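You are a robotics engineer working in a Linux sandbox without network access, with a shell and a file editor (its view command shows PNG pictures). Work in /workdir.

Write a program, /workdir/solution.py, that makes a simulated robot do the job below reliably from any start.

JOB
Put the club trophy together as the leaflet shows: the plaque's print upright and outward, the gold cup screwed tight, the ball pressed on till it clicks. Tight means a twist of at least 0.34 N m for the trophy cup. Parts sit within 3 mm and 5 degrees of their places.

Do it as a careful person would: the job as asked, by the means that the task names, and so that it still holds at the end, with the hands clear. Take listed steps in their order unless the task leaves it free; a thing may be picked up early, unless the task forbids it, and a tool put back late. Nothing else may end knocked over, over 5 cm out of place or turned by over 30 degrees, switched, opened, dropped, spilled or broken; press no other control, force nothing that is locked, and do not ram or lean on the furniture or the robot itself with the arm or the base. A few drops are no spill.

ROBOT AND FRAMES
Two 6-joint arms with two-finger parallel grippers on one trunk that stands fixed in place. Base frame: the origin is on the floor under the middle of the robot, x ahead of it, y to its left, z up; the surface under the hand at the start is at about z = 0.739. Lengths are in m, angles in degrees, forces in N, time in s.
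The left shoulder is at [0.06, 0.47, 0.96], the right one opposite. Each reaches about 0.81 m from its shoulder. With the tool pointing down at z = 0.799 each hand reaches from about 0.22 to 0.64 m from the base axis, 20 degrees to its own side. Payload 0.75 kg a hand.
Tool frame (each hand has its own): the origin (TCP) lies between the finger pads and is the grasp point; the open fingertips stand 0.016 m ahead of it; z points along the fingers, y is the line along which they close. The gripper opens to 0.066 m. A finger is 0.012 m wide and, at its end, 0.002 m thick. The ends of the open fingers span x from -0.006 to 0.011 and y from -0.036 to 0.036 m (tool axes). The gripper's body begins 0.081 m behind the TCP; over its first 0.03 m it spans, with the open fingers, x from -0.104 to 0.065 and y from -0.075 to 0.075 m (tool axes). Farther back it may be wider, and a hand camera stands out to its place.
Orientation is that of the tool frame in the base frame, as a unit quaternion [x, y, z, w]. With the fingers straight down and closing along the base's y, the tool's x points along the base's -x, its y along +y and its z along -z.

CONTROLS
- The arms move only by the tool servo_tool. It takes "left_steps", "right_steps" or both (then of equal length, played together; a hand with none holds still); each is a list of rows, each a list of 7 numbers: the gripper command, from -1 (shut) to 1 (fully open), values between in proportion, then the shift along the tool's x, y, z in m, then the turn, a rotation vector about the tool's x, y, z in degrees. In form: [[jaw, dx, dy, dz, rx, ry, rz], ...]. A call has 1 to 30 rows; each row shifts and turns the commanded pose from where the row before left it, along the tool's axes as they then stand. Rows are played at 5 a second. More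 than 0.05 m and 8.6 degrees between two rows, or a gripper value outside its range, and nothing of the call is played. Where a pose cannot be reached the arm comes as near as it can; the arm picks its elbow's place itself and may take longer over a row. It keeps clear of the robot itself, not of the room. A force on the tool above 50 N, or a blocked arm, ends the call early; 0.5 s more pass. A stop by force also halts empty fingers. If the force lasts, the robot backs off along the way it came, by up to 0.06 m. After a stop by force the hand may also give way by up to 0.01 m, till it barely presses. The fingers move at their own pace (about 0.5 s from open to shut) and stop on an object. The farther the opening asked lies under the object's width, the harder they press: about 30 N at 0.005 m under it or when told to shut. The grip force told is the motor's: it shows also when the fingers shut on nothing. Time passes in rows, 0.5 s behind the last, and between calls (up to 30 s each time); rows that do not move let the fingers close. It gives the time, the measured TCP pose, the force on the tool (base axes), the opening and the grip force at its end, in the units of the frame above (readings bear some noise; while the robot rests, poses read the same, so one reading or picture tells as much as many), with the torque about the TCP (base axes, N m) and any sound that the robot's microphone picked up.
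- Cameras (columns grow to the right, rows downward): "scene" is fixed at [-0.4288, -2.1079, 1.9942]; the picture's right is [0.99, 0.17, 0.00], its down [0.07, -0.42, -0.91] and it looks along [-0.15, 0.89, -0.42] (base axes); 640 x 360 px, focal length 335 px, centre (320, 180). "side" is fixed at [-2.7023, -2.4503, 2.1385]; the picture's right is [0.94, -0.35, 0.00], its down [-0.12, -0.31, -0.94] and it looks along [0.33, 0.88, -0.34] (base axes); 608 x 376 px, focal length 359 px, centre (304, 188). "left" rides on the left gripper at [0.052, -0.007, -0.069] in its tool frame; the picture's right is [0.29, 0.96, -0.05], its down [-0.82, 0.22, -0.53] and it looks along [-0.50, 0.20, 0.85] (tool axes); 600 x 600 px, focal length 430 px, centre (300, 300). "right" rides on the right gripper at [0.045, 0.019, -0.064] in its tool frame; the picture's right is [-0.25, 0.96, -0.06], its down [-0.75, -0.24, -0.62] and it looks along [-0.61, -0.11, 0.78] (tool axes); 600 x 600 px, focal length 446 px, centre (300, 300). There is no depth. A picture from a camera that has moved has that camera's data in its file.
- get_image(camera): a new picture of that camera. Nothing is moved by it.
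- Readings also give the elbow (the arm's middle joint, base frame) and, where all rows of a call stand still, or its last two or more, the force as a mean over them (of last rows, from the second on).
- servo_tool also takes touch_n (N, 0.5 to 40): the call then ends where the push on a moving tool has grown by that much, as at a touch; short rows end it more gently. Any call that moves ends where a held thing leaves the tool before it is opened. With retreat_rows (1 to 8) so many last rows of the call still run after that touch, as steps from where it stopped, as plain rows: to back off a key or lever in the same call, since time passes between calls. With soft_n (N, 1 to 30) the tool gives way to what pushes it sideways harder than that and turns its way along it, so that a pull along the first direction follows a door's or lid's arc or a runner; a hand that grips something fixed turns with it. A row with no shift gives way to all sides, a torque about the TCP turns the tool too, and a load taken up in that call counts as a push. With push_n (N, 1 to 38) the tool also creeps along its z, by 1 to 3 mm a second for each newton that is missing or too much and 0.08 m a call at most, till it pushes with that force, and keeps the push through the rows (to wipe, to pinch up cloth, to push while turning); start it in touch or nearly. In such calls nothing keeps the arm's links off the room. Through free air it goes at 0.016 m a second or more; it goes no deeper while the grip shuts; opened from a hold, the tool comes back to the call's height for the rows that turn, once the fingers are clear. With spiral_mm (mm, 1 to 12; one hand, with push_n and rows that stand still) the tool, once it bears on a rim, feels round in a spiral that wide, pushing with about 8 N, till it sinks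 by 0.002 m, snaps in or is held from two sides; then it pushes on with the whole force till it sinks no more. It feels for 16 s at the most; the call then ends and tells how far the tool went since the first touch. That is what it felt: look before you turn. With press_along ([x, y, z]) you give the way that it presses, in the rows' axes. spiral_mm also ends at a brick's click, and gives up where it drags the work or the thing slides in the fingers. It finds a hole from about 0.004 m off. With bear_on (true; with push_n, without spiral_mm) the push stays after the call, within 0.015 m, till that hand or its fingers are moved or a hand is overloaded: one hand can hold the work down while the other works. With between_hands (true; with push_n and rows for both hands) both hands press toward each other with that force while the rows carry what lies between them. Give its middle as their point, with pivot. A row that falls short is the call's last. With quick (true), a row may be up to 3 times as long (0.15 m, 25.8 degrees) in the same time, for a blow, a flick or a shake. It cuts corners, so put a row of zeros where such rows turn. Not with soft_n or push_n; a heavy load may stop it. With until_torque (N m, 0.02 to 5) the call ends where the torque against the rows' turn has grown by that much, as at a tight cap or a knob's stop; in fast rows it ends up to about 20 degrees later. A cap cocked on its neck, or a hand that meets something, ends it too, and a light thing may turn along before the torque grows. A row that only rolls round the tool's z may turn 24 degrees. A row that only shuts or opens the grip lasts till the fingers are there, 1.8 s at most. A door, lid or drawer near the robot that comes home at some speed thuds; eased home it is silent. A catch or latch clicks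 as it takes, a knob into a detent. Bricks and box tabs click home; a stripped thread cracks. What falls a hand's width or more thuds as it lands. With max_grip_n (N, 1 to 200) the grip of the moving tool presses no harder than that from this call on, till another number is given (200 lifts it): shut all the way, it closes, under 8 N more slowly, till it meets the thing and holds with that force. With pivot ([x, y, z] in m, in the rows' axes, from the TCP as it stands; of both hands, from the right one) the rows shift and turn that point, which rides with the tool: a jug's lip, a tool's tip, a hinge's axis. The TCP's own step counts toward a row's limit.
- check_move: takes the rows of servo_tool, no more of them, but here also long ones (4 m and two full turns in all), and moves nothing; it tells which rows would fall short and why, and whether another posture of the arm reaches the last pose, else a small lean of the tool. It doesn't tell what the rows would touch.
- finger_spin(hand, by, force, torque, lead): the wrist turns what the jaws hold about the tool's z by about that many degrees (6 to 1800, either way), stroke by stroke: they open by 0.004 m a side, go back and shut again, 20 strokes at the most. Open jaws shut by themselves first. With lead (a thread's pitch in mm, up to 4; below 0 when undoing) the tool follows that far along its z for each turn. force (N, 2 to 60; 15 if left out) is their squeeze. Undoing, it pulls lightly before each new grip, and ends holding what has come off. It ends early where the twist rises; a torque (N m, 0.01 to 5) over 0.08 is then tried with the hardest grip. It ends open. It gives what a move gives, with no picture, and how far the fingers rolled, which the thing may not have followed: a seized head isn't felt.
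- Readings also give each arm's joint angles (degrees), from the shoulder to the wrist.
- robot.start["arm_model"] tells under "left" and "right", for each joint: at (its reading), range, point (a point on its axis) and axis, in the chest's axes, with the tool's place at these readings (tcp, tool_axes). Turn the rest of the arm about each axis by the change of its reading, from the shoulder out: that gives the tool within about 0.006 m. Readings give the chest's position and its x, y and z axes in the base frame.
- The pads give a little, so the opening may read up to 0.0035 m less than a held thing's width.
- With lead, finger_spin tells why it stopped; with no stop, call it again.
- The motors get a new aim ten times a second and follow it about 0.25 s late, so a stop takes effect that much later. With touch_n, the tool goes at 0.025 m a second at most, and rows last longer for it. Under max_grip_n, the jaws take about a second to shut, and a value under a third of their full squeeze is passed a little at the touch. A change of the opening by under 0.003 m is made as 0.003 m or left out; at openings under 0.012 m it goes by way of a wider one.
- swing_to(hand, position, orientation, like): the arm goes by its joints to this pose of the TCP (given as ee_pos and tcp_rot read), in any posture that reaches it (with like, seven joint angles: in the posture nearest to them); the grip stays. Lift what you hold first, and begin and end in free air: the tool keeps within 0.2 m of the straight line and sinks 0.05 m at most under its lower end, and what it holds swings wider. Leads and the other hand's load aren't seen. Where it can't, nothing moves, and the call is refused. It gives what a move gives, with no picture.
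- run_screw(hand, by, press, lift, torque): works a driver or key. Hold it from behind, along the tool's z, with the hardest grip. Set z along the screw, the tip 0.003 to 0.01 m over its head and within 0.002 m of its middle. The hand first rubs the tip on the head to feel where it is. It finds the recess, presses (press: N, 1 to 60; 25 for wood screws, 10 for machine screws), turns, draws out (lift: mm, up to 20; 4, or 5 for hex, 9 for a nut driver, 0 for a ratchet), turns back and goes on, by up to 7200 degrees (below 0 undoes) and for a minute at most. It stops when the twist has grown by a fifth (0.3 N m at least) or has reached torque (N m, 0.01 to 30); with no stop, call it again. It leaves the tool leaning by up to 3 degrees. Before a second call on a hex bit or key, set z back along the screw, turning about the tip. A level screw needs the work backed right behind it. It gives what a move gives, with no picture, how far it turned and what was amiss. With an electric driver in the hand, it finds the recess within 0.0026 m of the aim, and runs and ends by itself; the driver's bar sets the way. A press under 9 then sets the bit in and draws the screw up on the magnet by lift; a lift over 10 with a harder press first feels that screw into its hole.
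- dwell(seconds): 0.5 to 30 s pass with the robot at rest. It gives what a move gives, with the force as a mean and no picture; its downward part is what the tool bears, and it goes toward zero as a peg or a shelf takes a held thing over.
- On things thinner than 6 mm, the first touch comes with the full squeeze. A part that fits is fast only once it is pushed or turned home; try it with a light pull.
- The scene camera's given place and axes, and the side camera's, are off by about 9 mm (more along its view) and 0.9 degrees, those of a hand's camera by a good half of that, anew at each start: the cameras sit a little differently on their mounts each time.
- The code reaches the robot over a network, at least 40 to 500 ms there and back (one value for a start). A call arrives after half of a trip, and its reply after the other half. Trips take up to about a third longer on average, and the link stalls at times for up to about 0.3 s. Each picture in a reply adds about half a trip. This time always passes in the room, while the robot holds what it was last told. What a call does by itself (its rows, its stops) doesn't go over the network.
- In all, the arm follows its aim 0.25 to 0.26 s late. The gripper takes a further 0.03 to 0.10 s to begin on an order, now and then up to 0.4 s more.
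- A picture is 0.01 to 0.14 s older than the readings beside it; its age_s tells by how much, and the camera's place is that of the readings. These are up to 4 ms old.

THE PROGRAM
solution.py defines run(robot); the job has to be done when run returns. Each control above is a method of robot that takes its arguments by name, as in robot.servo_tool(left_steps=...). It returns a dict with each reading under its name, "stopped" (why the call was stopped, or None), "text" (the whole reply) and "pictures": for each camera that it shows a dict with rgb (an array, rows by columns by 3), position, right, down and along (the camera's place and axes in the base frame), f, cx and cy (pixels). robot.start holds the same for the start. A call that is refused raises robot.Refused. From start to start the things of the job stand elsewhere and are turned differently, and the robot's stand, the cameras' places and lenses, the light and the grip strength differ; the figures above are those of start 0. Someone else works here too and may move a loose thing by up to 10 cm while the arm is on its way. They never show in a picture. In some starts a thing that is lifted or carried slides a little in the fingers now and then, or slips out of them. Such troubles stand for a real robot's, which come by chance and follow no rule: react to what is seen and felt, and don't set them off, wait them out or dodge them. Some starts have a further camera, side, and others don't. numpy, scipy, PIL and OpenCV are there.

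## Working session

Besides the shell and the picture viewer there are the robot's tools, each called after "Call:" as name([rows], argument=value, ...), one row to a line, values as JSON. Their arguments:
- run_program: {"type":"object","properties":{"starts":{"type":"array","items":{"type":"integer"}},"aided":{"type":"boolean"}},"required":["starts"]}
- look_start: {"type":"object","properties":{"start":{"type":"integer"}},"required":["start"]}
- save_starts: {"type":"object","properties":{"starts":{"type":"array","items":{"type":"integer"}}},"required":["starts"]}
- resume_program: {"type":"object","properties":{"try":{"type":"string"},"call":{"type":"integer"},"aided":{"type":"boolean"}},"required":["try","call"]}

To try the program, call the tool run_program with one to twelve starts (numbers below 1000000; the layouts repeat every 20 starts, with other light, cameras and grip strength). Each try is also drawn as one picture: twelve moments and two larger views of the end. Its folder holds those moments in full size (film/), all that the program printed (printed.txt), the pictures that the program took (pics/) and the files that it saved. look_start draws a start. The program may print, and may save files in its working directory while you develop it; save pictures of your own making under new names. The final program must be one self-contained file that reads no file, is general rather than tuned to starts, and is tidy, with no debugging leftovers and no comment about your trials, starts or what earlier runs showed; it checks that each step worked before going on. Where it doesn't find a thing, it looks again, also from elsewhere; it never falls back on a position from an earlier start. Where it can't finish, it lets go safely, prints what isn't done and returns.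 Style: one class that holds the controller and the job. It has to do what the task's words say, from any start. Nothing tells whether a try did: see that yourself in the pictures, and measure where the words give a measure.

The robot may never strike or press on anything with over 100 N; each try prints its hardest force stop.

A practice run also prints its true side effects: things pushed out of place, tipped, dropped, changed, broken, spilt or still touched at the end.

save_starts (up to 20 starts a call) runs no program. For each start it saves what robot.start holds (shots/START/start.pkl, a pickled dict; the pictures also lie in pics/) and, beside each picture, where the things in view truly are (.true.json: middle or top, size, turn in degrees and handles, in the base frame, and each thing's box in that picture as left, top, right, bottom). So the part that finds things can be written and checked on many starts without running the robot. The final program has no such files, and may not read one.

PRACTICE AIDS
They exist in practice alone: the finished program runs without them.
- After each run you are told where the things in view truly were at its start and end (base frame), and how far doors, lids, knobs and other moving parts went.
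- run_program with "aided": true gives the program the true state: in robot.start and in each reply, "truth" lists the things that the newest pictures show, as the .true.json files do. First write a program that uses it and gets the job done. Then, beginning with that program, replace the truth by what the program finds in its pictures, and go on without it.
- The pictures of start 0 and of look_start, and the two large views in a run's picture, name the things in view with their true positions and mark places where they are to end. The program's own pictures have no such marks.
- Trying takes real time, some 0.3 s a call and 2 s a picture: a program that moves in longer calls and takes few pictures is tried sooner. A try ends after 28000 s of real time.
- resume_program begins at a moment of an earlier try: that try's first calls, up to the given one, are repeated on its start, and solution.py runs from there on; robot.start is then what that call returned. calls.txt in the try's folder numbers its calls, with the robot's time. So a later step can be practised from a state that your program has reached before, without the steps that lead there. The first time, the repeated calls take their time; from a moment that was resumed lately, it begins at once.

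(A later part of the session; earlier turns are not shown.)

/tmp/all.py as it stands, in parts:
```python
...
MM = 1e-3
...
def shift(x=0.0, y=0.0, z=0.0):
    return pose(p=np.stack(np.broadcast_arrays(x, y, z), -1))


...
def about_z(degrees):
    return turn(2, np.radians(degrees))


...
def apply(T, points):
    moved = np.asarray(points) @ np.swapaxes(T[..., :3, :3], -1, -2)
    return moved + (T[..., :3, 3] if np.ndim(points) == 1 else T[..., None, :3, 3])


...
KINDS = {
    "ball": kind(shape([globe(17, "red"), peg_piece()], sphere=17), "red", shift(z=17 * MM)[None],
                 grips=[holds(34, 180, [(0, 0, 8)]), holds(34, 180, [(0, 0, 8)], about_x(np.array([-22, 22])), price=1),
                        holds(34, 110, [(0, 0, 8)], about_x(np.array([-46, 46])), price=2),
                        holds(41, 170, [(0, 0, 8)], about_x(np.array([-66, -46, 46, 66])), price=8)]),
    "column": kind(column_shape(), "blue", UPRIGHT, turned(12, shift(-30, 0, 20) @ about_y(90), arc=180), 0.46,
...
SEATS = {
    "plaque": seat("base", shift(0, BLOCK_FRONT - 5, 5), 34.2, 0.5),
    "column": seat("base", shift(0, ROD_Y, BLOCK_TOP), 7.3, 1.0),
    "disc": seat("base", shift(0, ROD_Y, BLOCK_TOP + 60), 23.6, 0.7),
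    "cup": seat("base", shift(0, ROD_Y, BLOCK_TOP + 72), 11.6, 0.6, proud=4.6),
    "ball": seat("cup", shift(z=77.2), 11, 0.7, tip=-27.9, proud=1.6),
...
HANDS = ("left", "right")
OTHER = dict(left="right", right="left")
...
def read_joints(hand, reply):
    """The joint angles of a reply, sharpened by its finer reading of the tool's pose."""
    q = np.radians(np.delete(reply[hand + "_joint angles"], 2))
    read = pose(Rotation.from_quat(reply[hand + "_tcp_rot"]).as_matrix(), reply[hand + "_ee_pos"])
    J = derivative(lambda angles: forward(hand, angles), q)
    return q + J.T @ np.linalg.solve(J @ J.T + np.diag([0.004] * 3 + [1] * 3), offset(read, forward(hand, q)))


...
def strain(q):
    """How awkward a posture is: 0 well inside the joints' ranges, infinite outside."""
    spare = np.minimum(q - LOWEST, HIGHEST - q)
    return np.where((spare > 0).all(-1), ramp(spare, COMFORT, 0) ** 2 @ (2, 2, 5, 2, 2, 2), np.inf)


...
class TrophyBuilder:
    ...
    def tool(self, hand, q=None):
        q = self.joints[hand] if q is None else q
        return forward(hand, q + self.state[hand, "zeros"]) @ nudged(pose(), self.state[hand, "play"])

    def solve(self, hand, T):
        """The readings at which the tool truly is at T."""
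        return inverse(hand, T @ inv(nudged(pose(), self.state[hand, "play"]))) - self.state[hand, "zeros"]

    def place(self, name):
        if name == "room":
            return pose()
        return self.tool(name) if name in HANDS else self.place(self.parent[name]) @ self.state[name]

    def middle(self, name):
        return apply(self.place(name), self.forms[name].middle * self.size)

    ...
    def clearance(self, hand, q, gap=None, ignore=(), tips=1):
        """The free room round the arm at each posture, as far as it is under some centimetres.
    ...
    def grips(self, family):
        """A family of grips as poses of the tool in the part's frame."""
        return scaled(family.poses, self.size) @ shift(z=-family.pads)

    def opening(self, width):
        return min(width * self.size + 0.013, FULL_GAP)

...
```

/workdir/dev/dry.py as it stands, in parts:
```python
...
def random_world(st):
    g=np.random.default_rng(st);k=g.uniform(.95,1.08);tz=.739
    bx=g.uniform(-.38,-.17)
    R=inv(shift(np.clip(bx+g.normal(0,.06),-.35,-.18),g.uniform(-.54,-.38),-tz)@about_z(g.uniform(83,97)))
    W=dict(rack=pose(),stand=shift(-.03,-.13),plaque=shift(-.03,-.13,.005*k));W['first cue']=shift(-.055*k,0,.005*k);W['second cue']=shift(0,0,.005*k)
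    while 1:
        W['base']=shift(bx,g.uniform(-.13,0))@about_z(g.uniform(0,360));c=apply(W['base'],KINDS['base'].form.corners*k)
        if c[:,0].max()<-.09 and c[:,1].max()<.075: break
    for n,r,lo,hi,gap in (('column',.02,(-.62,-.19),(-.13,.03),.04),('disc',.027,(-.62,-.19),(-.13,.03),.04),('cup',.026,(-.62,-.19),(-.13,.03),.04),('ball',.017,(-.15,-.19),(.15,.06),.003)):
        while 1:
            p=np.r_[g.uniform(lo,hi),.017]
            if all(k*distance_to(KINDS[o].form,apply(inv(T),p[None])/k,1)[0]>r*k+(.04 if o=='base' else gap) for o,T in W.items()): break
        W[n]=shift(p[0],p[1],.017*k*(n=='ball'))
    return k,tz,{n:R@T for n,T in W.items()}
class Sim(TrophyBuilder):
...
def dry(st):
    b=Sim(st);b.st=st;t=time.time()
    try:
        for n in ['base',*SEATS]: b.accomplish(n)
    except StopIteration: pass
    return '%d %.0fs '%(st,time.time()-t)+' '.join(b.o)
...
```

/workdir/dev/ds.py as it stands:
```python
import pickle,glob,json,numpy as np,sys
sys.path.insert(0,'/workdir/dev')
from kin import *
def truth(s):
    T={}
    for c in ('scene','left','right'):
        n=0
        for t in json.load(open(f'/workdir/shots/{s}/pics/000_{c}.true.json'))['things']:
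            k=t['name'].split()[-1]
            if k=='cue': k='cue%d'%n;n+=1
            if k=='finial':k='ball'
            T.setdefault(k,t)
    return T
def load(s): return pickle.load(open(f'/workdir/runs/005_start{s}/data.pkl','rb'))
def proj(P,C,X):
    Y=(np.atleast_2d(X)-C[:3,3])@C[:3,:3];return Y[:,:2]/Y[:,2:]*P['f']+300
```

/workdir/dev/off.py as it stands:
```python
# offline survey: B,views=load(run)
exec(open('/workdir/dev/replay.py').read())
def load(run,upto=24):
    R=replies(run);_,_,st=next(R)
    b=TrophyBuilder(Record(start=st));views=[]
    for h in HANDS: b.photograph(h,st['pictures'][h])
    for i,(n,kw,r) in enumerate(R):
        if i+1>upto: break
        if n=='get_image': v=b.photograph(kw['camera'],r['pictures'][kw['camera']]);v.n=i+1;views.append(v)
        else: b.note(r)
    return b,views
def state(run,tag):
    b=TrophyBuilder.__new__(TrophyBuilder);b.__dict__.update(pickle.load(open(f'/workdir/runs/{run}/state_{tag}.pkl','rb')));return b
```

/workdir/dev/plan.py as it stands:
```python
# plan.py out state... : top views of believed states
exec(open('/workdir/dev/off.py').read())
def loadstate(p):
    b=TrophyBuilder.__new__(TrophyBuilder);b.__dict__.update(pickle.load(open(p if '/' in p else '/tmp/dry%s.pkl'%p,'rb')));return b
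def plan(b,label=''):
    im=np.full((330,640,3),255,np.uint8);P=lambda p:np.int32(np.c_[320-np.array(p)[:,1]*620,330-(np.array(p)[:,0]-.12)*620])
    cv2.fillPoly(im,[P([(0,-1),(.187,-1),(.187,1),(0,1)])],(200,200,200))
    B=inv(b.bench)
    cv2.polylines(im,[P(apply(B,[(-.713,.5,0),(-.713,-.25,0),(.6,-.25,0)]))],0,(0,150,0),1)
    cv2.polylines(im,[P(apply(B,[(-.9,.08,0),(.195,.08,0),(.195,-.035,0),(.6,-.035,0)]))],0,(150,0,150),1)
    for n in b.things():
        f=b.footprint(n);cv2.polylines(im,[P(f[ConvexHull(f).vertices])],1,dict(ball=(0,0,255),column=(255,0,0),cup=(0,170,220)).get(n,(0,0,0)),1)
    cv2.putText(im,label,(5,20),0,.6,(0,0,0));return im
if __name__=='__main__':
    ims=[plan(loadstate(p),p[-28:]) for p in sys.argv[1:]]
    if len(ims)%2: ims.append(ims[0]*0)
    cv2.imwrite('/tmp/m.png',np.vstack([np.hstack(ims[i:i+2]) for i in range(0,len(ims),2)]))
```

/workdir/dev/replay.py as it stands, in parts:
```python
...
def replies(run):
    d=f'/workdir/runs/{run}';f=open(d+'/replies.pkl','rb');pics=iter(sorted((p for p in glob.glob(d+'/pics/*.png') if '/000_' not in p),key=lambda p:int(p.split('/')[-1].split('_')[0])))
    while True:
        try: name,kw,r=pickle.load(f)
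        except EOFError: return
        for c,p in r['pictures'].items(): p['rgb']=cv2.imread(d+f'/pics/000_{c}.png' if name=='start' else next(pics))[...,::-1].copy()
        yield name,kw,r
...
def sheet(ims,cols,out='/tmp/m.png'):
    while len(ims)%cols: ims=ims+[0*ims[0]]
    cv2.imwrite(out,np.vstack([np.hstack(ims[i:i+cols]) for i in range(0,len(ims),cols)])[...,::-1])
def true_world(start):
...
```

View /tmp/m.png

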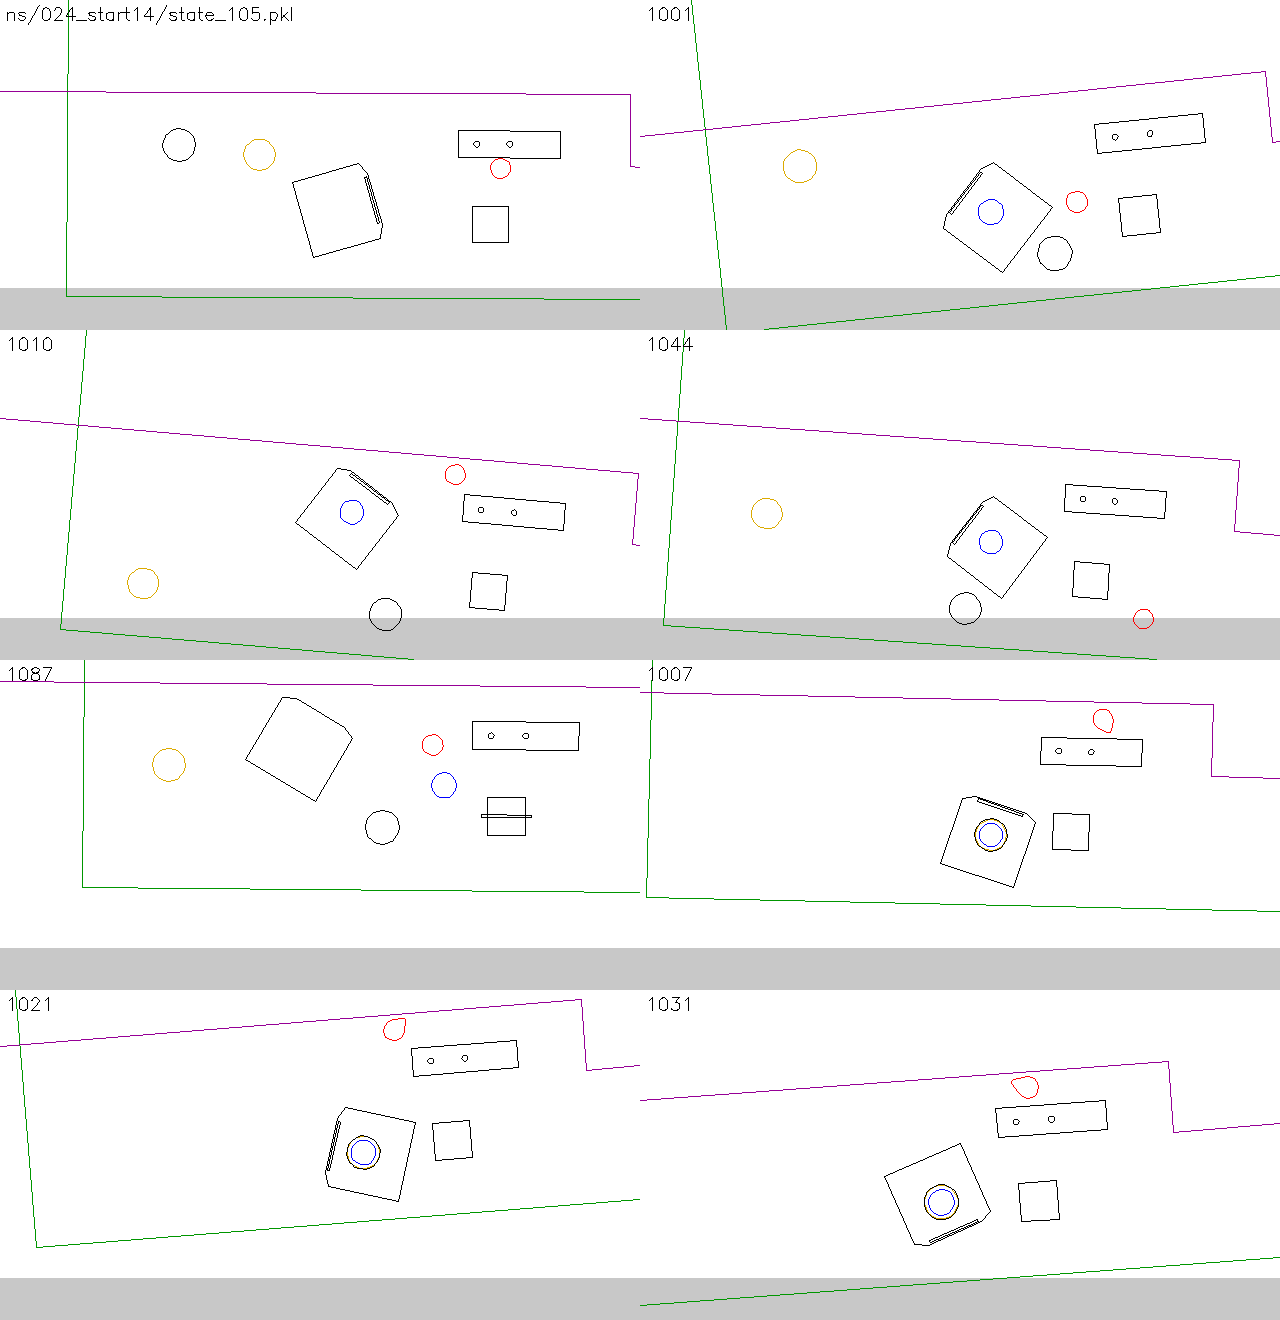

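```bash
cd /workdir && cat > /tmp/p20.py <<'EOF'
import sys;sys.argv=sys.argv[:1]
src=open('/workdir/dev/dry.py').read();exec(src[:src.index("if __name__")])
src=open('/workdir/dev/plan.py').read();exec(src[src.index('def loadstate'):src.index("if __name__")])
Sim.park=lambda s,h:None
ims=[cv2.resize(plan(Sim(i),str(i)),None,fx=.62,fy=.62,interpolation=cv2.INTER_AREA) for i in range(20)]
cv2.imwrite('/tmp/m.png',np.vstack([np.hstack(ims[i:i+4]) for i in range(0,20,4)]))
EOF
python /tmp/p20.py
```

```text
(no output)
```

View /tmp/m.png

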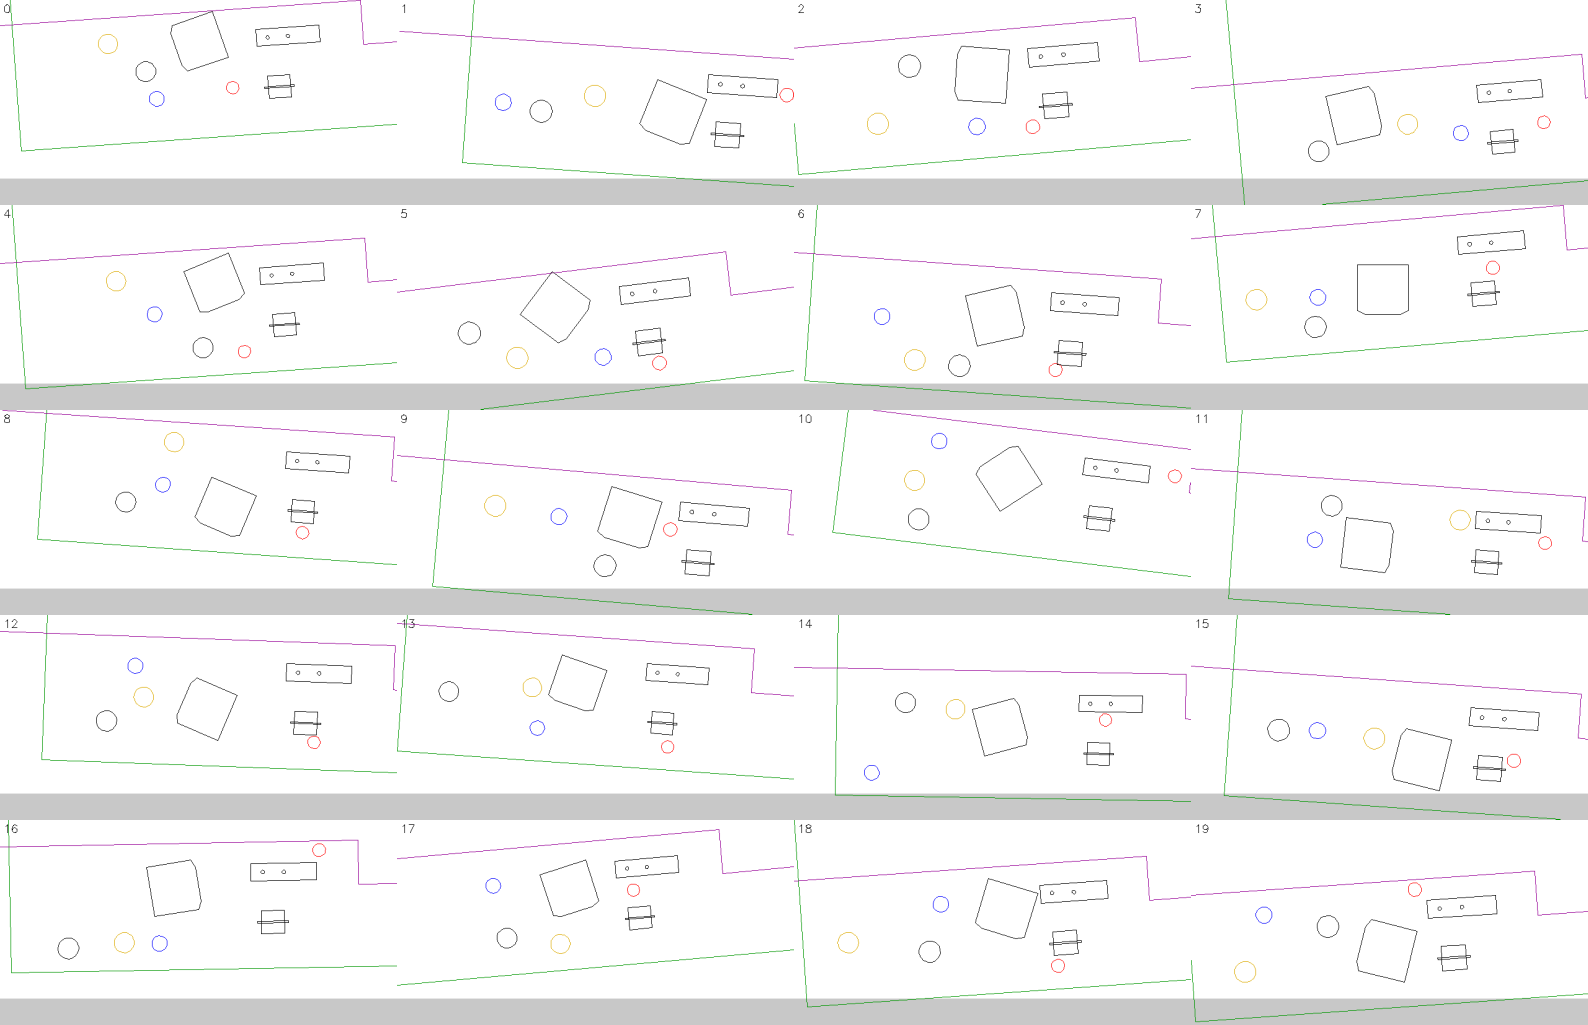

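```bash
cd /workdir && ls runs/024_start14/state_*; cat > /tmp/why.py <<'EOF'
import sys;A=sys.argv[1:];sys.argv=sys.argv[:1]
src=open('/workdir/dev/plan.py').read();exec(src[:src.index("if __name__")])
def rooms(b,n,ign=(),backs=(0,.025,.055),rise=True):
    best=(-1,None)
    T=b.place(n)
    for h,fam in itertools.product(HANDS,KINDS[n].grips):
        tools=(T@about_z(np.arange(0,360,10)+np.degrees(np.arctan2(T[2,1],T[2,0])))[:,None]@b.grips(fam)).reshape(-1,4,4)
        st=[tools@shift(z=-k) for k in backs]+[shift(z=.04)@tools]*rise
        q=b.solve(h,np.array(st));ok=np.isfinite(strain(q).max(0))&(np.ptp(q,axis=0).max(-1)<1)
        if not ok.any(): continue
        r=np.min([b.clearance(h,p[ok],b.opening(fam.width),(n,OTHER[h],*ign)) for p in q],0)
        if r.max()>best[0]: best=(r.max(),h,tools[ok][r.argmax()])
    return best
for a in A:
    b=loadstate(a);n=[k for k in SEATS if k not in b.done][0]
    r=rooms(b,n);o='%s %s %s best %.1f %s z%s'%(a[-12:],n,b.middle(n).round(3),r[0]/MM,r[1],r[2][:3,2].round(2) if r[1] else '')
    o+=' short %.1f'%(rooms(b,n,backs=(0,.025),rise=False)[0]/MM)
    for ig in (('rack',),('first cue','second cue'),('base','plaque','column','disc','cup')):
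        o+=' -%s %.1f'%(ig[0],rooms(b,n,ig)[0]/MM)
    k=b.bench;b.bench=None;o+=' -back %.1f'%(rooms(b,n)[0]/MM);b.bench=k
    print(o,flush=True)
EOF
python /tmp/why.py $(ls -v runs/024_start14/state_1*.pkl | sed -n '/_1[01][0-9]/p' | tail -3 | head -1) 1001 1010 1044 1007 1021 1031 1034 1036 1056 1057 1110 1119
```

```text
runs/024_start14/state_105.pkl
runs/024_start14/state_111.pkl
runs/024_start14/state_117.pkl
runs/024_start14/state_123.pkl
runs/024_start14/state_2.pkl
runs/024_start14/state_46.pkl
runs/024_start14/state_60.pkl
runs/024_start14/state_80.pkl
runs/024_start14/state_83.pkl
runs/024_start14/state_95.pkl
runs/024_start14/state_98.pkl
runs/024_start14/state_end.pklTraceback (most recent call last):
  File "/tmp/why.py", line 16, in <module>
    r=rooms(b,n);o='%s %s %s best %.1f %s z%s'%(a[-12:],n,b.middle(n).round(3),r[0]/MM,r[1],r[2][:3,2].round(2) if r[1] else '')
  File "/tmp/why.py", line 5, in rooms
    T=b.place(n)
  File "/tmp/all.py", line 827, in place
    return self.tool(name) if name in HANDS else self.place(self.parent[name]) @ self.state[name]
                                                            ~~~~~~~~~~~^^^^^^
KeyError: 'column'
```

```bash
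cd /workdir && sed -i "s/if k not in b.done\]\[0\]/if k not in b.done][0];b.parent.setdefault(n,'room')/" /tmp/why.py; python /tmp/why.py runs/024_start14/state_111.pkl 1001 1010 1044 1007 1021 1031 1034 1036 1056 1057 1110 1119
```

```text
tate_111.pkl column [0.22 0.18 0.76] best -12.1 left z[-0.14 -0.48 -0.87] short -12.1 -rack -12.1 -first cue -12.1 -base -12.1 -back -12.1
1001 disc [ 0.24 -0.15  0.75] best -0.7 right z[-0.28  0.58 -0.77] short -0.7 -rack -0.7 -first cue -0.7 -base 4.0 -back -0.7
1010 disc [ 0.19 -0.11  0.74] best -2.4 right z[-0.64  0.05 -0.77] short -2.4 -rack -2.4 -first cue -2.4 -base -2.4 -back -2.4
1044 disc [ 0.2  -0.01  0.74] best -2.9 left z[-0.33  0.08 -0.94] short -2.9 -rack -2.9 -first cue -2.9 -base 2.2 -back -2.9
1007 ball [ 0.55 -0.23  0.76] best -0.4 right z[ 0.35  0.62 -0.71] short -0.4 -rack 0.6 -first cue 4.1 -base -0.4 -back 4.4
1021 ball [ 0.59 -0.12  0.76] best -1.3 right z[ 0.39 -0.15 -0.91] short 0.6 -rack 4.4 -first cue 5.5 -base -0.1 -back 3.3
1031 ball [ 0.5  -0.1   0.75] best -10.5 left z[ 0.34 -0.7  -0.63] short -10.5 -rack -6.8 -first cue 2.1 -base -10.5 -back 4.0
1034 ball [ 0.43 -0.21  0.76] best -7.1 right z[ 0.13 -0.76 -0.64] short -7.1 -rack -5.7 -first cue 4.0 -base -7.1 -back 9.3
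1036 ball [ 0.6  -0.12  0.75] best -11.5 right z[ 0.84  0.09 -0.54] short -11.5 -rack -8.6 -first cue 4.3 -base -11.5 -back -7.3
1056 ball [ 0.47 -0.29  0.76] best -0.5 right z[ 0.27 -0.34 -0.9 ] short -0.5 -rack 4.8 -first cue 7.2 -base -0.5 -back 9.5
1057 ball [ 0.59 -0.32  0.75] best -9.2 right z[ 0.08 -0.39 -0.92] short -9.2 -rack -6.6 -first cue 5.1 -base -9.2 -back 8.1
1110 ball [ 0.58 -0.31  0.76] best -8.2 right z[ 0.29  0.69 -0.66] short -8.2 -rack -4.7 -first cue 5.1 -base -8.2 -back 5.6
1119 ball [ 0.56 -0.27  0.76] best -10.2 right z[ 0.17 -0.55 -0.82] short -8.6 -rack -7.8 -first cue 3.2 -base -10.2 -back 7.4
```

```bash
cd /workdir && cat > /tmp/leaf.py <<'EOF'
import sys,json,glob;sys.argv=sys.argv[:1]
exec(open('/workdir/dev/off.py').read())
for st in range(20):
    k,tz,W=true_world(st);R=W['rack']
    if R[0,1]<0: R=R@about_z(180)
    d={}
    for f in glob.glob(f'/workdir/shots/{st}/pics/*.true.json')+glob.glob(f'/workdir/shots/{st}/*.true.json'):
        j=json.load(open(f));j=j if isinstance(j,list) else j.get('things',j)
        for t in j:
            if any(w in t['name'] for w in('leaflet','chart','sheet','card')): d[t['name']]=t
    if st==0: print(list(d.values())[0])
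    print(st,'ball',(apply(inv(R),W['ball'][:3,3])[:2]*1e3).round(),*['%s %s'%(n[:6],(apply(inv(R),np.array(t['middle']))[:2]*1e3).round()) for n,t in sorted(d.items())])
EOF
python /tmp/leaf.py
```

```text
Traceback (most recent call last):
  File "/tmp/leaf.py", line 11, in <module>
    if st==0: print(list(d.values())[0])
                    ~~~~~~~~~~~~~~~~^^^
IndexError: list index out of range
```

```bash
cd /workdir && ls shots/0 shots/0/pics; python -c "
import json,glob
j=json.load(open(glob.glob('/workdir/shots/0/**/*scene*.true.json',recursive=True)[0]));print(str(j)[:1500])"; grep -n "def truth" -A12 dev/ds.py
```

```text
shots/0:
pics
start.pkl

shots/0/pics:
000_left.json
000_left.png
000_left.true.json
000_right.json
000_right.png
000_right.true.json
000_scene.json
000_scene.png
000_scene.true.json
000_side.json
000_side.png
000_side.true.json
{'time_s': 0.0, 'things': [{'name': 'trophy base', 'centre': [0.543, 0.0, 0.798], 'size': [0.126, 0.121, 0.119], 'yaw': -161.0, 'tilt': 0, 'foot_top_z': [0.739, 0.858], 'box': [505, 212, 535, 234]}, {'name': 'model cue', 'centre': [0.555, -0.18, 0.826], 'size': [0.01, 0.01, 0.164], 'yaw': -86.0, 'tilt': 0, 'foot_top_z': [0.744, 0.908], 'box': [531, 221, 538, 241]}, {'name': 'model cue', 'centre': [0.559, -0.233, 0.826], 'size': [0.01, 0.01, 0.164], 'yaw': -86.0, 'tilt': 0, 'foot_top_z': [0.744, 0.908], 'box': [535, 225, 543, 246]}, {'name': 'trophy column', 'centre': [0.395, 0.108, 0.768], 'size': [0.039, 0.039, 0.058], 'yaw': 140.0, 'tilt': 0, 'foot_top_z': [0.739, 0.797], 'box': [488, 209, 495, 219]}, {'name': 'marble disc', 'centre': [0.466, 0.137, 0.745], 'size': [0.052, 0.052, 0.012], 'yaw': 81.0, 'tilt': 0, 'foot_top_z': [0.739, 0.75], 'box': [496, 213, 505, 218]}, {'name': 'plaque', 'centre': [0.427, -0.211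, 0.768], 'size': [0.077, 0.004, 0.048], 'yaw': -86.0, 'tilt': 0, 'foot_top_z': [0.744, 0.792], 'box': [508, 234, 515, 248]}, {'name': 'trophy cup', 'centre': [0.538, 0.235, 0.768], 'size': [0.05, 0.05, 0.058], 'yaw': 8.0, 'tilt': 0, 'foot_top_z': [0.739, 0.797], 'box': [504, 202, 512, 211]}, {'name': 'ball finial', 'centre': [0.424, -0.089, 0.753], 'size': [0.032, 0.033, 0.043], 'yaw': 99.0, 'tilt': 66, 'foot_top_z': [0.729, 0.776]}]}
4:def truth(s):
5-    T={}
6-    for c in ('scene','left','right'):
7-        n=0
8-        for t in json.load(open(f'/workdir/shots/{s}/pics/000_{c}.true.json'))['things']:
9-            k=t['name'].split()[-1]
10-            if k=='cue': k='cue%d'%n;n+=1
11-            if k=='finial':k='ball'
12-            T.setdefault(k,t)
13-    return T
14-def load(s): return pickle.load(open(f'/workdir/runs/005_start{s}/data.pkl','rb'))
15-def proj(P,C,X):
16-    Y=(np.atleast_2d(X)-C[:3,3])@C[:3,:3];return Y[:,:2]/Y[:,2:]*P['f']+300
```

```bash
cd /workdir && cat > /tmp/leaf.py <<'EOF'
import sys,json,glob;sys.argv=sys.argv[:1]
exec(open('/workdir/dev/off.py').read())
for st in range(20):
    k,tz,W=true_world(st);R=W['rack']
    if R[0,1]<0: R=R@about_z(180)
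    d={}
    for r in glob.glob(f'/workdir/runs/02[034]_start{st}/replies.pkl')[:1]:
        f=open(r,'rb')
        try:
            while 1:
                for t in pickle.load(f)[2].get('truth') or []:
                    if max(t['size'])>.2: d[t['name']]=t
        except EOFError: pass
    if st==0: print(list(d.values()))
    print(st,'ball',(apply(inv(R),W['ball'][:3,3])[:2]*1e3).round(),*['%s %s %s'%(n[:6],(apply(inv(R),np.array(t['centre']))[:2]*1e3).round(),t['size'][:2]) for n,t in sorted(d.items())])
EOF
python /tmp/leaf.py
```

```text
[{'name': 'trophy leaflet', 'centre': [0.709, 0.254, 0.867], 'size': [0.406, 0.186, 0.256], 'yaw': -87.0, 'tilt': 0, 'foot_top_z': [0.739, 0.995]}, {'name': 'wiring chart', 'centre': [0.742, -0.185, 0.867], 'size': [0.406, 0.186, 0.256], 'yaw': 94.0, 'tilt': 0, 'foot_top_z': [0.739, 0.995]}, {'name': 'polisher leaflet', 'centre': [0.769, -0.521, 0.867], 'size': [0.406, 0.186, 0.256], 'yaw': 4.0, 'tilt': 0, 'foot_top_z': [0.739, 0.995]}]
0 ball [-153. -125.] polish [302. 189.] [0.406, 0.186] trophy [-475.  184.] [0.406, 0.186] wiring [-35. 186.] [0.406, 0.186]Traceback (most recent call last):
  File "/tmp/leaf.py", line 12, in <module>
    if max(t['size'])>.2: d[t['name']]=t
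           ~^^^^^^^^
KeyError: 'size'
```

```bash
cd /workdir && sed -i "s/max(t\['size'\])/max(t.get('size',[0]))/;s/t\['size'\]\[:2\]/(t['size'][1],int(t['yaw']))/;/if st==0/d" /tmp/leaf.py; python /tmp/leaf.py; grep -n "find_peg" -A8 runs/024_start16/log.txt | cut -c1-150 | head -14; grep -n "find_peg" -A8 runs/023_start19/log.txt | cut -c1-150 | head
```

```text
0 ball [-153. -125.] polish [302. 189.] (0.186, 4) trophy [-475.  184.] (0.186, -87) wiring [-35. 186.] (0.186, 94)
1 ball [116. -15.] polish [303. 190.] (0.185, -4) trophy [-468.  207.] (0.185, -94) wiring [-34. 187.] (0.185, 86)
2 ball [ -96. -180.] polish [303. 188.] (0.179, 5) trophy [-485.  193.] (0.179, -85) wiring [-34. 187.] (0.179, 95)
3 ball [ 82. -88.] polish [301. 192.] (0.184, 5) trophy [-486.  178.] (0.184, -77) wiring [-35. 187.] (0.184, 95)
4 ball [-138. -193.] polish [301. 191.] (0.197, 4) trophy [-466.  186.] (0.197, -86) wiring [-36. 186.] (0.197, 94)
5 ball [ -11. -187.] polish [301. 190.] (0.188, 7) trophy [-485.  195.] (0.188, -80) wiring [-35. 187.] (0.188, 97)
6 ball [ -64. -176.] polish [300. 191.] (0.197, -4) trophy [-483.  199.] (0.197, -95) wiring [-36. 186.] (0.197, 86)
7 ball [ -2. -65.] polish [302. 187.] (0.197, 5) trophy [-474.  192.] (0.197, -85) wiring [-34. 187.] (0.197, 95)
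8 ball [ -26. -185.] polish [300. 192.] (0.188, -4) trophy [-481.  174.] (0.188, -95) wiring [-36. 186.] (0.188, 86)
9 ball [-110.  -49.] polish [303. 188.] (0.181, -5) trophy [-461.  191.] (0.181, -94) wiring [-33. 187.] (0.181, 85)
10 ball [153.   4.] polish [302. 190.] (0.197, -7) trophy [-468.  187.] (0.197, -96) wiring [-35. 186.] (0.197, 83)
11 ball [ 99. -47.] polish [304. 188.] (0.179, -4) trophy [-476.  192.] (0.179, -89) wiring [-33. 186.] (0.179, 86)
12 ball [  -7. -179.] polish [303. 189.] (0.197, -2) trophy [-464.  191.] (0.197, -92) wiring [-35. 186.] (0.197, 88)
13 ball [ -13. -190.] polish [304. 188.] (0.197, -4) trophy [-463.  192.] (0.197, -94) wiring [-33. 186.] (0.197, 86)
14 ball [-13. -42.] polish [300. 191.] (0.184, -1) trophy [-457.  191.] (0.184, -91) wiring [-36. 185.] (0.184, 89)
15 ball [  32. -106.] polish [302. 189.] (0.197, -4) trophy [-465.  188.] (0.197, -94) wiring [-35. 186.] (0.197, 86)
16 ball [93. 55.] polish [302. 189.] (0.197, 1) trophy [-464.  191.] (0.197, -89) wiring [-34. 187.] (0.197, 91)
17 ball [-40. -57.] polish [302. 190.] (0.181, 5) trophy [-474.  209.] (0.181, -85) wiring [-35. 187.] (0.181, 95)
18 ball [ -54. -189.] polish [302. 188.] (0.18, 4) trophy [-481.  195.] (0.18, -91) wiring [-34. 187.] (0.18, 94)
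19 ball [-120.   53.] polish [301. 190.] (0.186, 4) trophy [-469.  175.] (0.186, -79) wiring [-35. 186.] (0.186, 94)
182:388 == find_peg t 732 cpu 82
183-390 look right  bal(1.0 s0.85 d0.9) 
184-392 look right  bal(1.0 s0.83 d0.4) 
185-394 look right  bal(1.0 s0.89 d0.5) 
186-396 look right  bal(1.0 s0.76 d0.6) 
187-396 == pick ball right cost 2.0 tilt 40 [-1.  0. -1.] at [ 570. -313.  746.] up 0.42 t 754 cpu 85
188-400 look right  bal(0.7 s0.91 d0.4) 
189-401  glide [-0.1 -0.8 -0.1 | -0.1 0.3 0.3] F [-5.2, -1.1, 3.0] gap 47.0 
190-402 look right  bal(0.6 s0.91 d0.2) 
191:361 == find_peg t 767 cpu 91
192-364 look left  bal(1.0 s0.90 d1.0) 
193-366 look right  bal(1.0 s0.81 d1.1) 
194-366 == pick ball left cost inf tilt 150 [ 0. -0.  1.] at [472. -70. 761.] up -0.55 t 778 cpu 97
195-369 look left  bal(1.0 s0.79 d0.7) 
196-370  glide [-0.9 0.4 -0.9 | 0.5 0.3 -0.4] F [-7.6, 10.7, 0.4] gap 48.6 
197-371 look left  bal(1.0 s0.83 d0.4) 
198-372  settle 1 [1.6 -0.5 -2.7 | -0.7 0.7 2.0] -> [1.2 0.2 0.2 | -0.4 0.3 0.2]
199-373  glide [-0.5 0.9 -0.7 | 0.2 0.4 -0.1] F [-8.3, 11.8, 1.8] gap 48.6 
--
```

```bash
cd /workdir && cat dev/pics.py | head -30; python dev/pics.py 024_start16 3 430 390 394 396 400 12 14
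```

```text
# pics.py run cols size call[:x,y,r]... -> /tmp/m.png ; draws the logged fits with -f
import sys
exec(open('/workdir/dev/replay.py').read())
a=[x for x in sys.argv[1:] if x!='-f'];run,cols,size=a[0],int(a[1]),int(a[2]);P={i:list(r['pictures'].values())[0]['rgb'] for i,(n,kw,r) in enumerate(replies(run)) if r['pictures']}
F=[];f=open(f'/workdir/runs/{run}/fits.pkl','rb')
while 1:
    try: F.append(pickle.load(f))
    except EOFError: break
ims=[]
for s in a[3:]:
    n=int(s.split(':')[0]);x,y,r=300,300,300;t=''
    if ':' in s:
        o=s.split(':')[1]
        if o[0].isdigit(): x,y,r=map(float,o.split(','));x,y=599-x,599-y
        else: px=[g[3] for g in F if g[0]==n and g[1].startswith(o)][0];x,y=(px.min(0)+px.max(0))/2;r=np.ptp(px,axis=0).max()/2+25
    k=size/2/r;M=np.array([[-k,0,size/2+k*x],[0,-k,size/2+k*y]]);im=cv2.warpAffine((255*(P[n]/255)**.7).astype('u1'),M,(size,size),flags=cv2.INTER_CUBIC)
    for g in F:
        if g[0]==n and '-f' in sys.argv:
            t+=' %s %.2f'%(g[1][:3],g[5])
            for q,v in zip(g[3]@M[:,:2].T+M[:,2],g[4]): cv2.circle(im,tuple(np.round(q*8).astype(int)),7,(0,255,0) if v>.4 else (255,0,255),-1,cv2.LINE_AA,3)
    cv2.putText(im,str(n)+t,(3,14),0,.45,(255,255,0));ims.append(im)
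sheet(ims,cols)Traceback (most recent call last):
  File "/workdir/dev/pics.py", line 16, in <module>
    k=size/2/r;M=np.array([[-k,0,size/2+k*x],[0,-k,size/2+k*y]]);im=cv2.warpAffine((255*(P[n]/255)**.7).astype('u1'),M,(size,size),flags=cv2.INTER_CUBIC)
                                                                                         ~^^^
KeyError: 12
```

View /tmp/m.png

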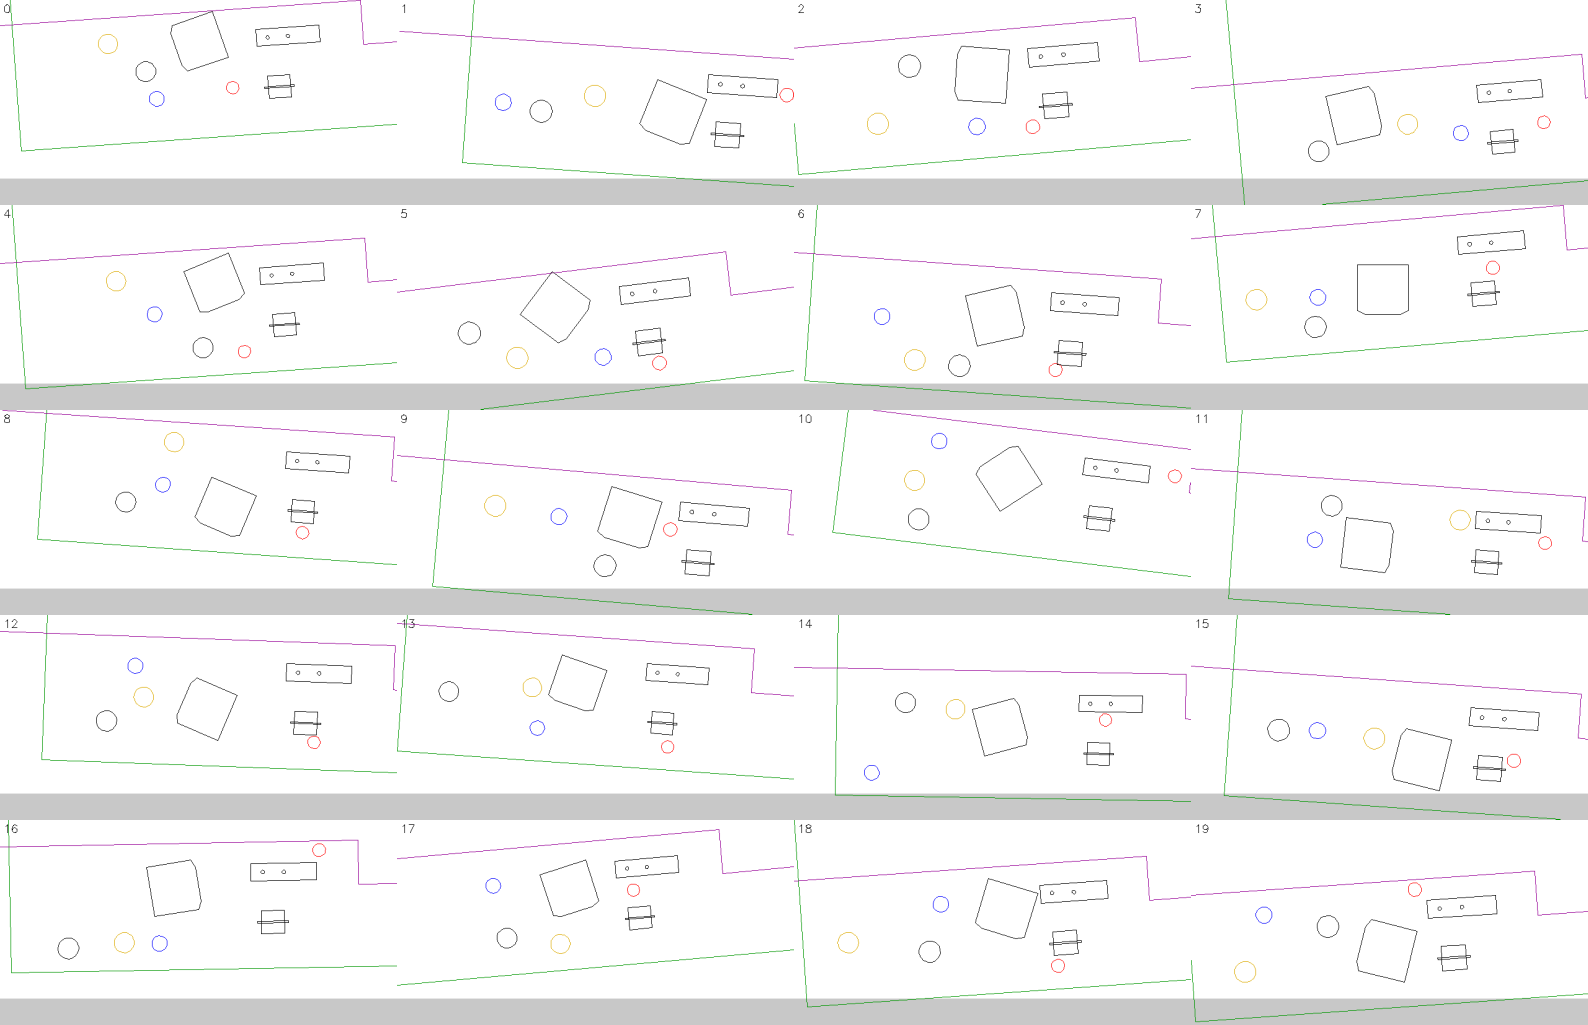

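```bash
cd /workdir && cat > /tmp/back.py <<'EOF'
import sys;sys.argv=sys.argv[:1]
exec(open('/workdir/dev/off.py').read())
ims=[]
for run in ('024_start16','024_start12'):
    b=state(run,'end');B=inv(b.bench);c=[]
    for i,(n,kw,r) in enumerate(replies(run)):
        if n!='get_image': continue
        h=kw['camera'];C=b.tool(h,read_joints(h,r))@b.state[h,'mount'];p=apply(inv(C)@B,np.array([-.035,.15,.1]))
        e=(b.bench@C)[:3,3]
        if p[2]>0 and np.abs(p[:2]/p[2]).max()<.45: c.append((-abs(e[0]+.035)/norm(e-[-.035,.15,.1]),i,C,r['pictures'][h]))
    c.sort(key=lambda x:x[0])
    for _,i,C,P in (c[0],c[len(c)//3]):
        im=np.ascontiguousarray((255*(P['rgb']/255)**.7).astype('u1'))
        def L(pts,col):
            q=apply(inv(C)@B,np.array(pts)*MM);cv2.polylines(im,[np.int32(q[:,:2]/q[:,2:]*P['f']+300)],0,col,1,cv2.LINE_AA)
        L([(-238,88,0),(168,88,0)],(255,0,0));L([(-238,187,256),(168,187,256)],(0,255,0));L([(-35,80,0),(-35,145,280)],(255,0,255));L([(-35,110,0),(-35,200,200)],(0,255,255))
        ims.append(cv2.resize(im[::-1,::-1],(480,480)))
sheet(ims,2)
EOF
python /tmp/back.py
```

```text
Traceback (most recent call last):
  File "/tmp/back.py", line 8, in <module>
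    h=kw['camera'];C=b.tool(h,read_joints(h,r))@b.state[h,'mount'];p=apply(inv(C)@B,np.array([-.035,.15,.1]))
                              ~~~~~~~~~~~^^^^^
  File "/tmp/all.py", line 714, in read_joints
    q = np.radians(np.delete(reply[hand + "_joint angles"], 2))
                             ~~~~~^^^^^^^^^^^^^^^^^^^^^^^^
KeyError: 'left_joint angles'
```

View /tmp/m.png

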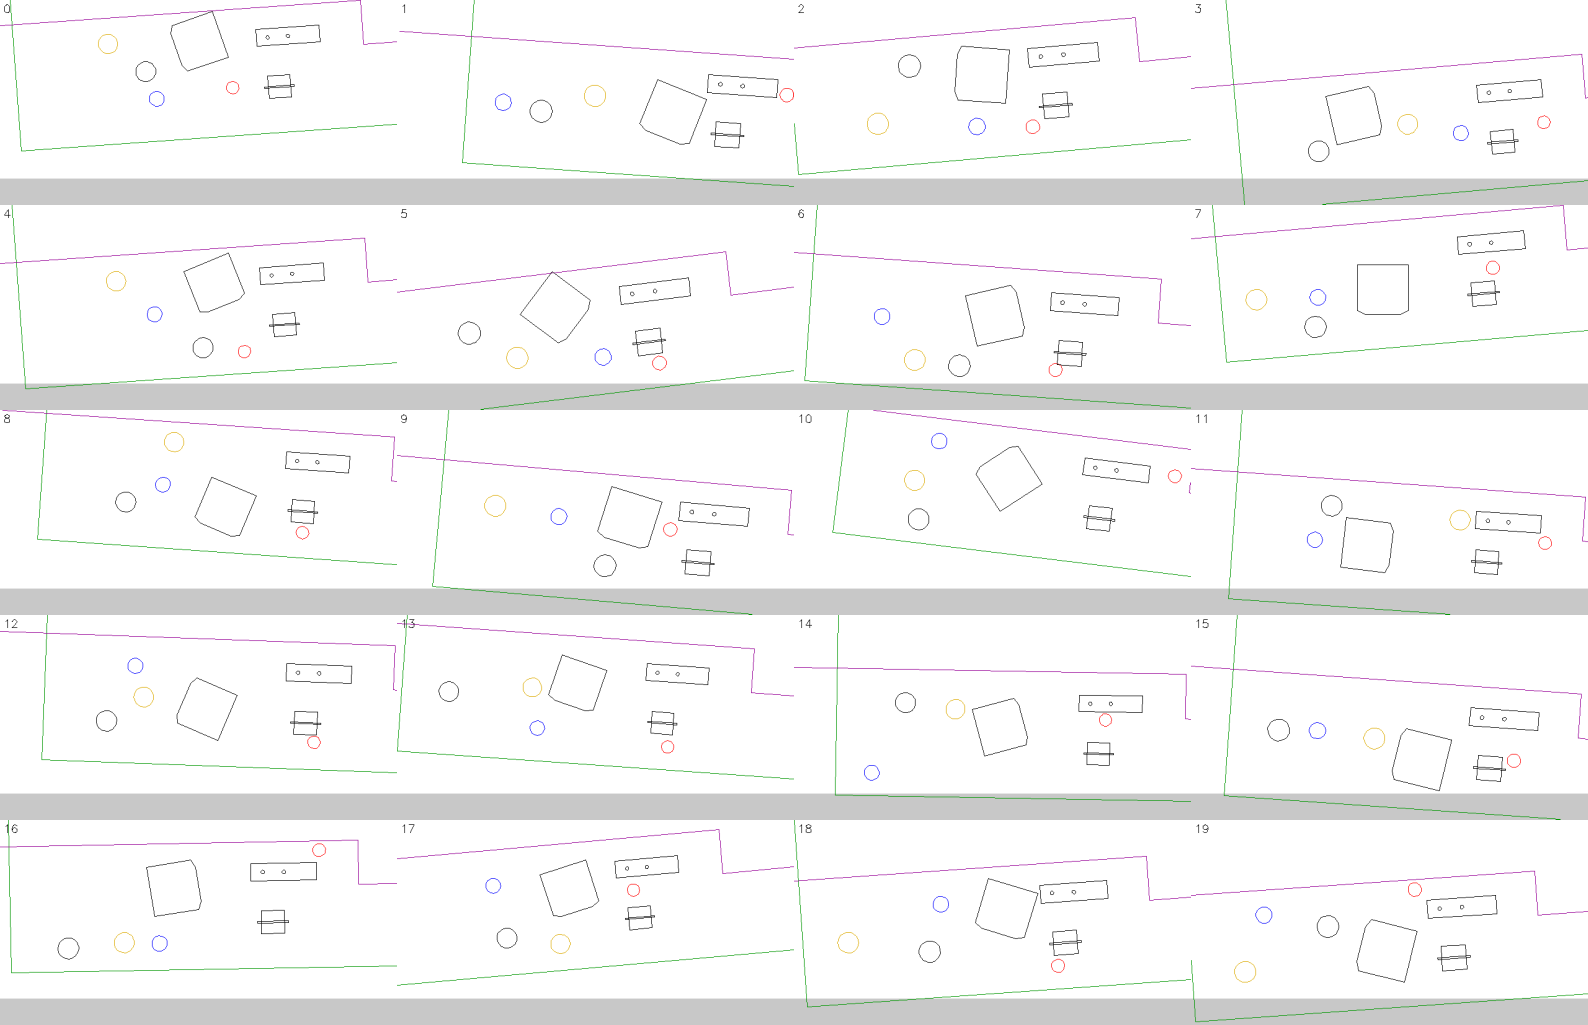

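```bash
cd /workdir && rm -f /tmp/m.png && python - <<'EOF'
s=open('/tmp/back.py').read()
s=s.replace("        if n!='get_image': continue\n","        if n!='get_image': last=r;continue\n").replace("read_joints(h,r)","read_joints(h,last)")
open('/tmp/back.py','w').write(s)
EOF
python /tmp/back.py && ls -la /tmp/m.png
```

```text
-rw-r--r-- 1 agent agent 1299467 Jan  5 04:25 /tmp/m.png
```

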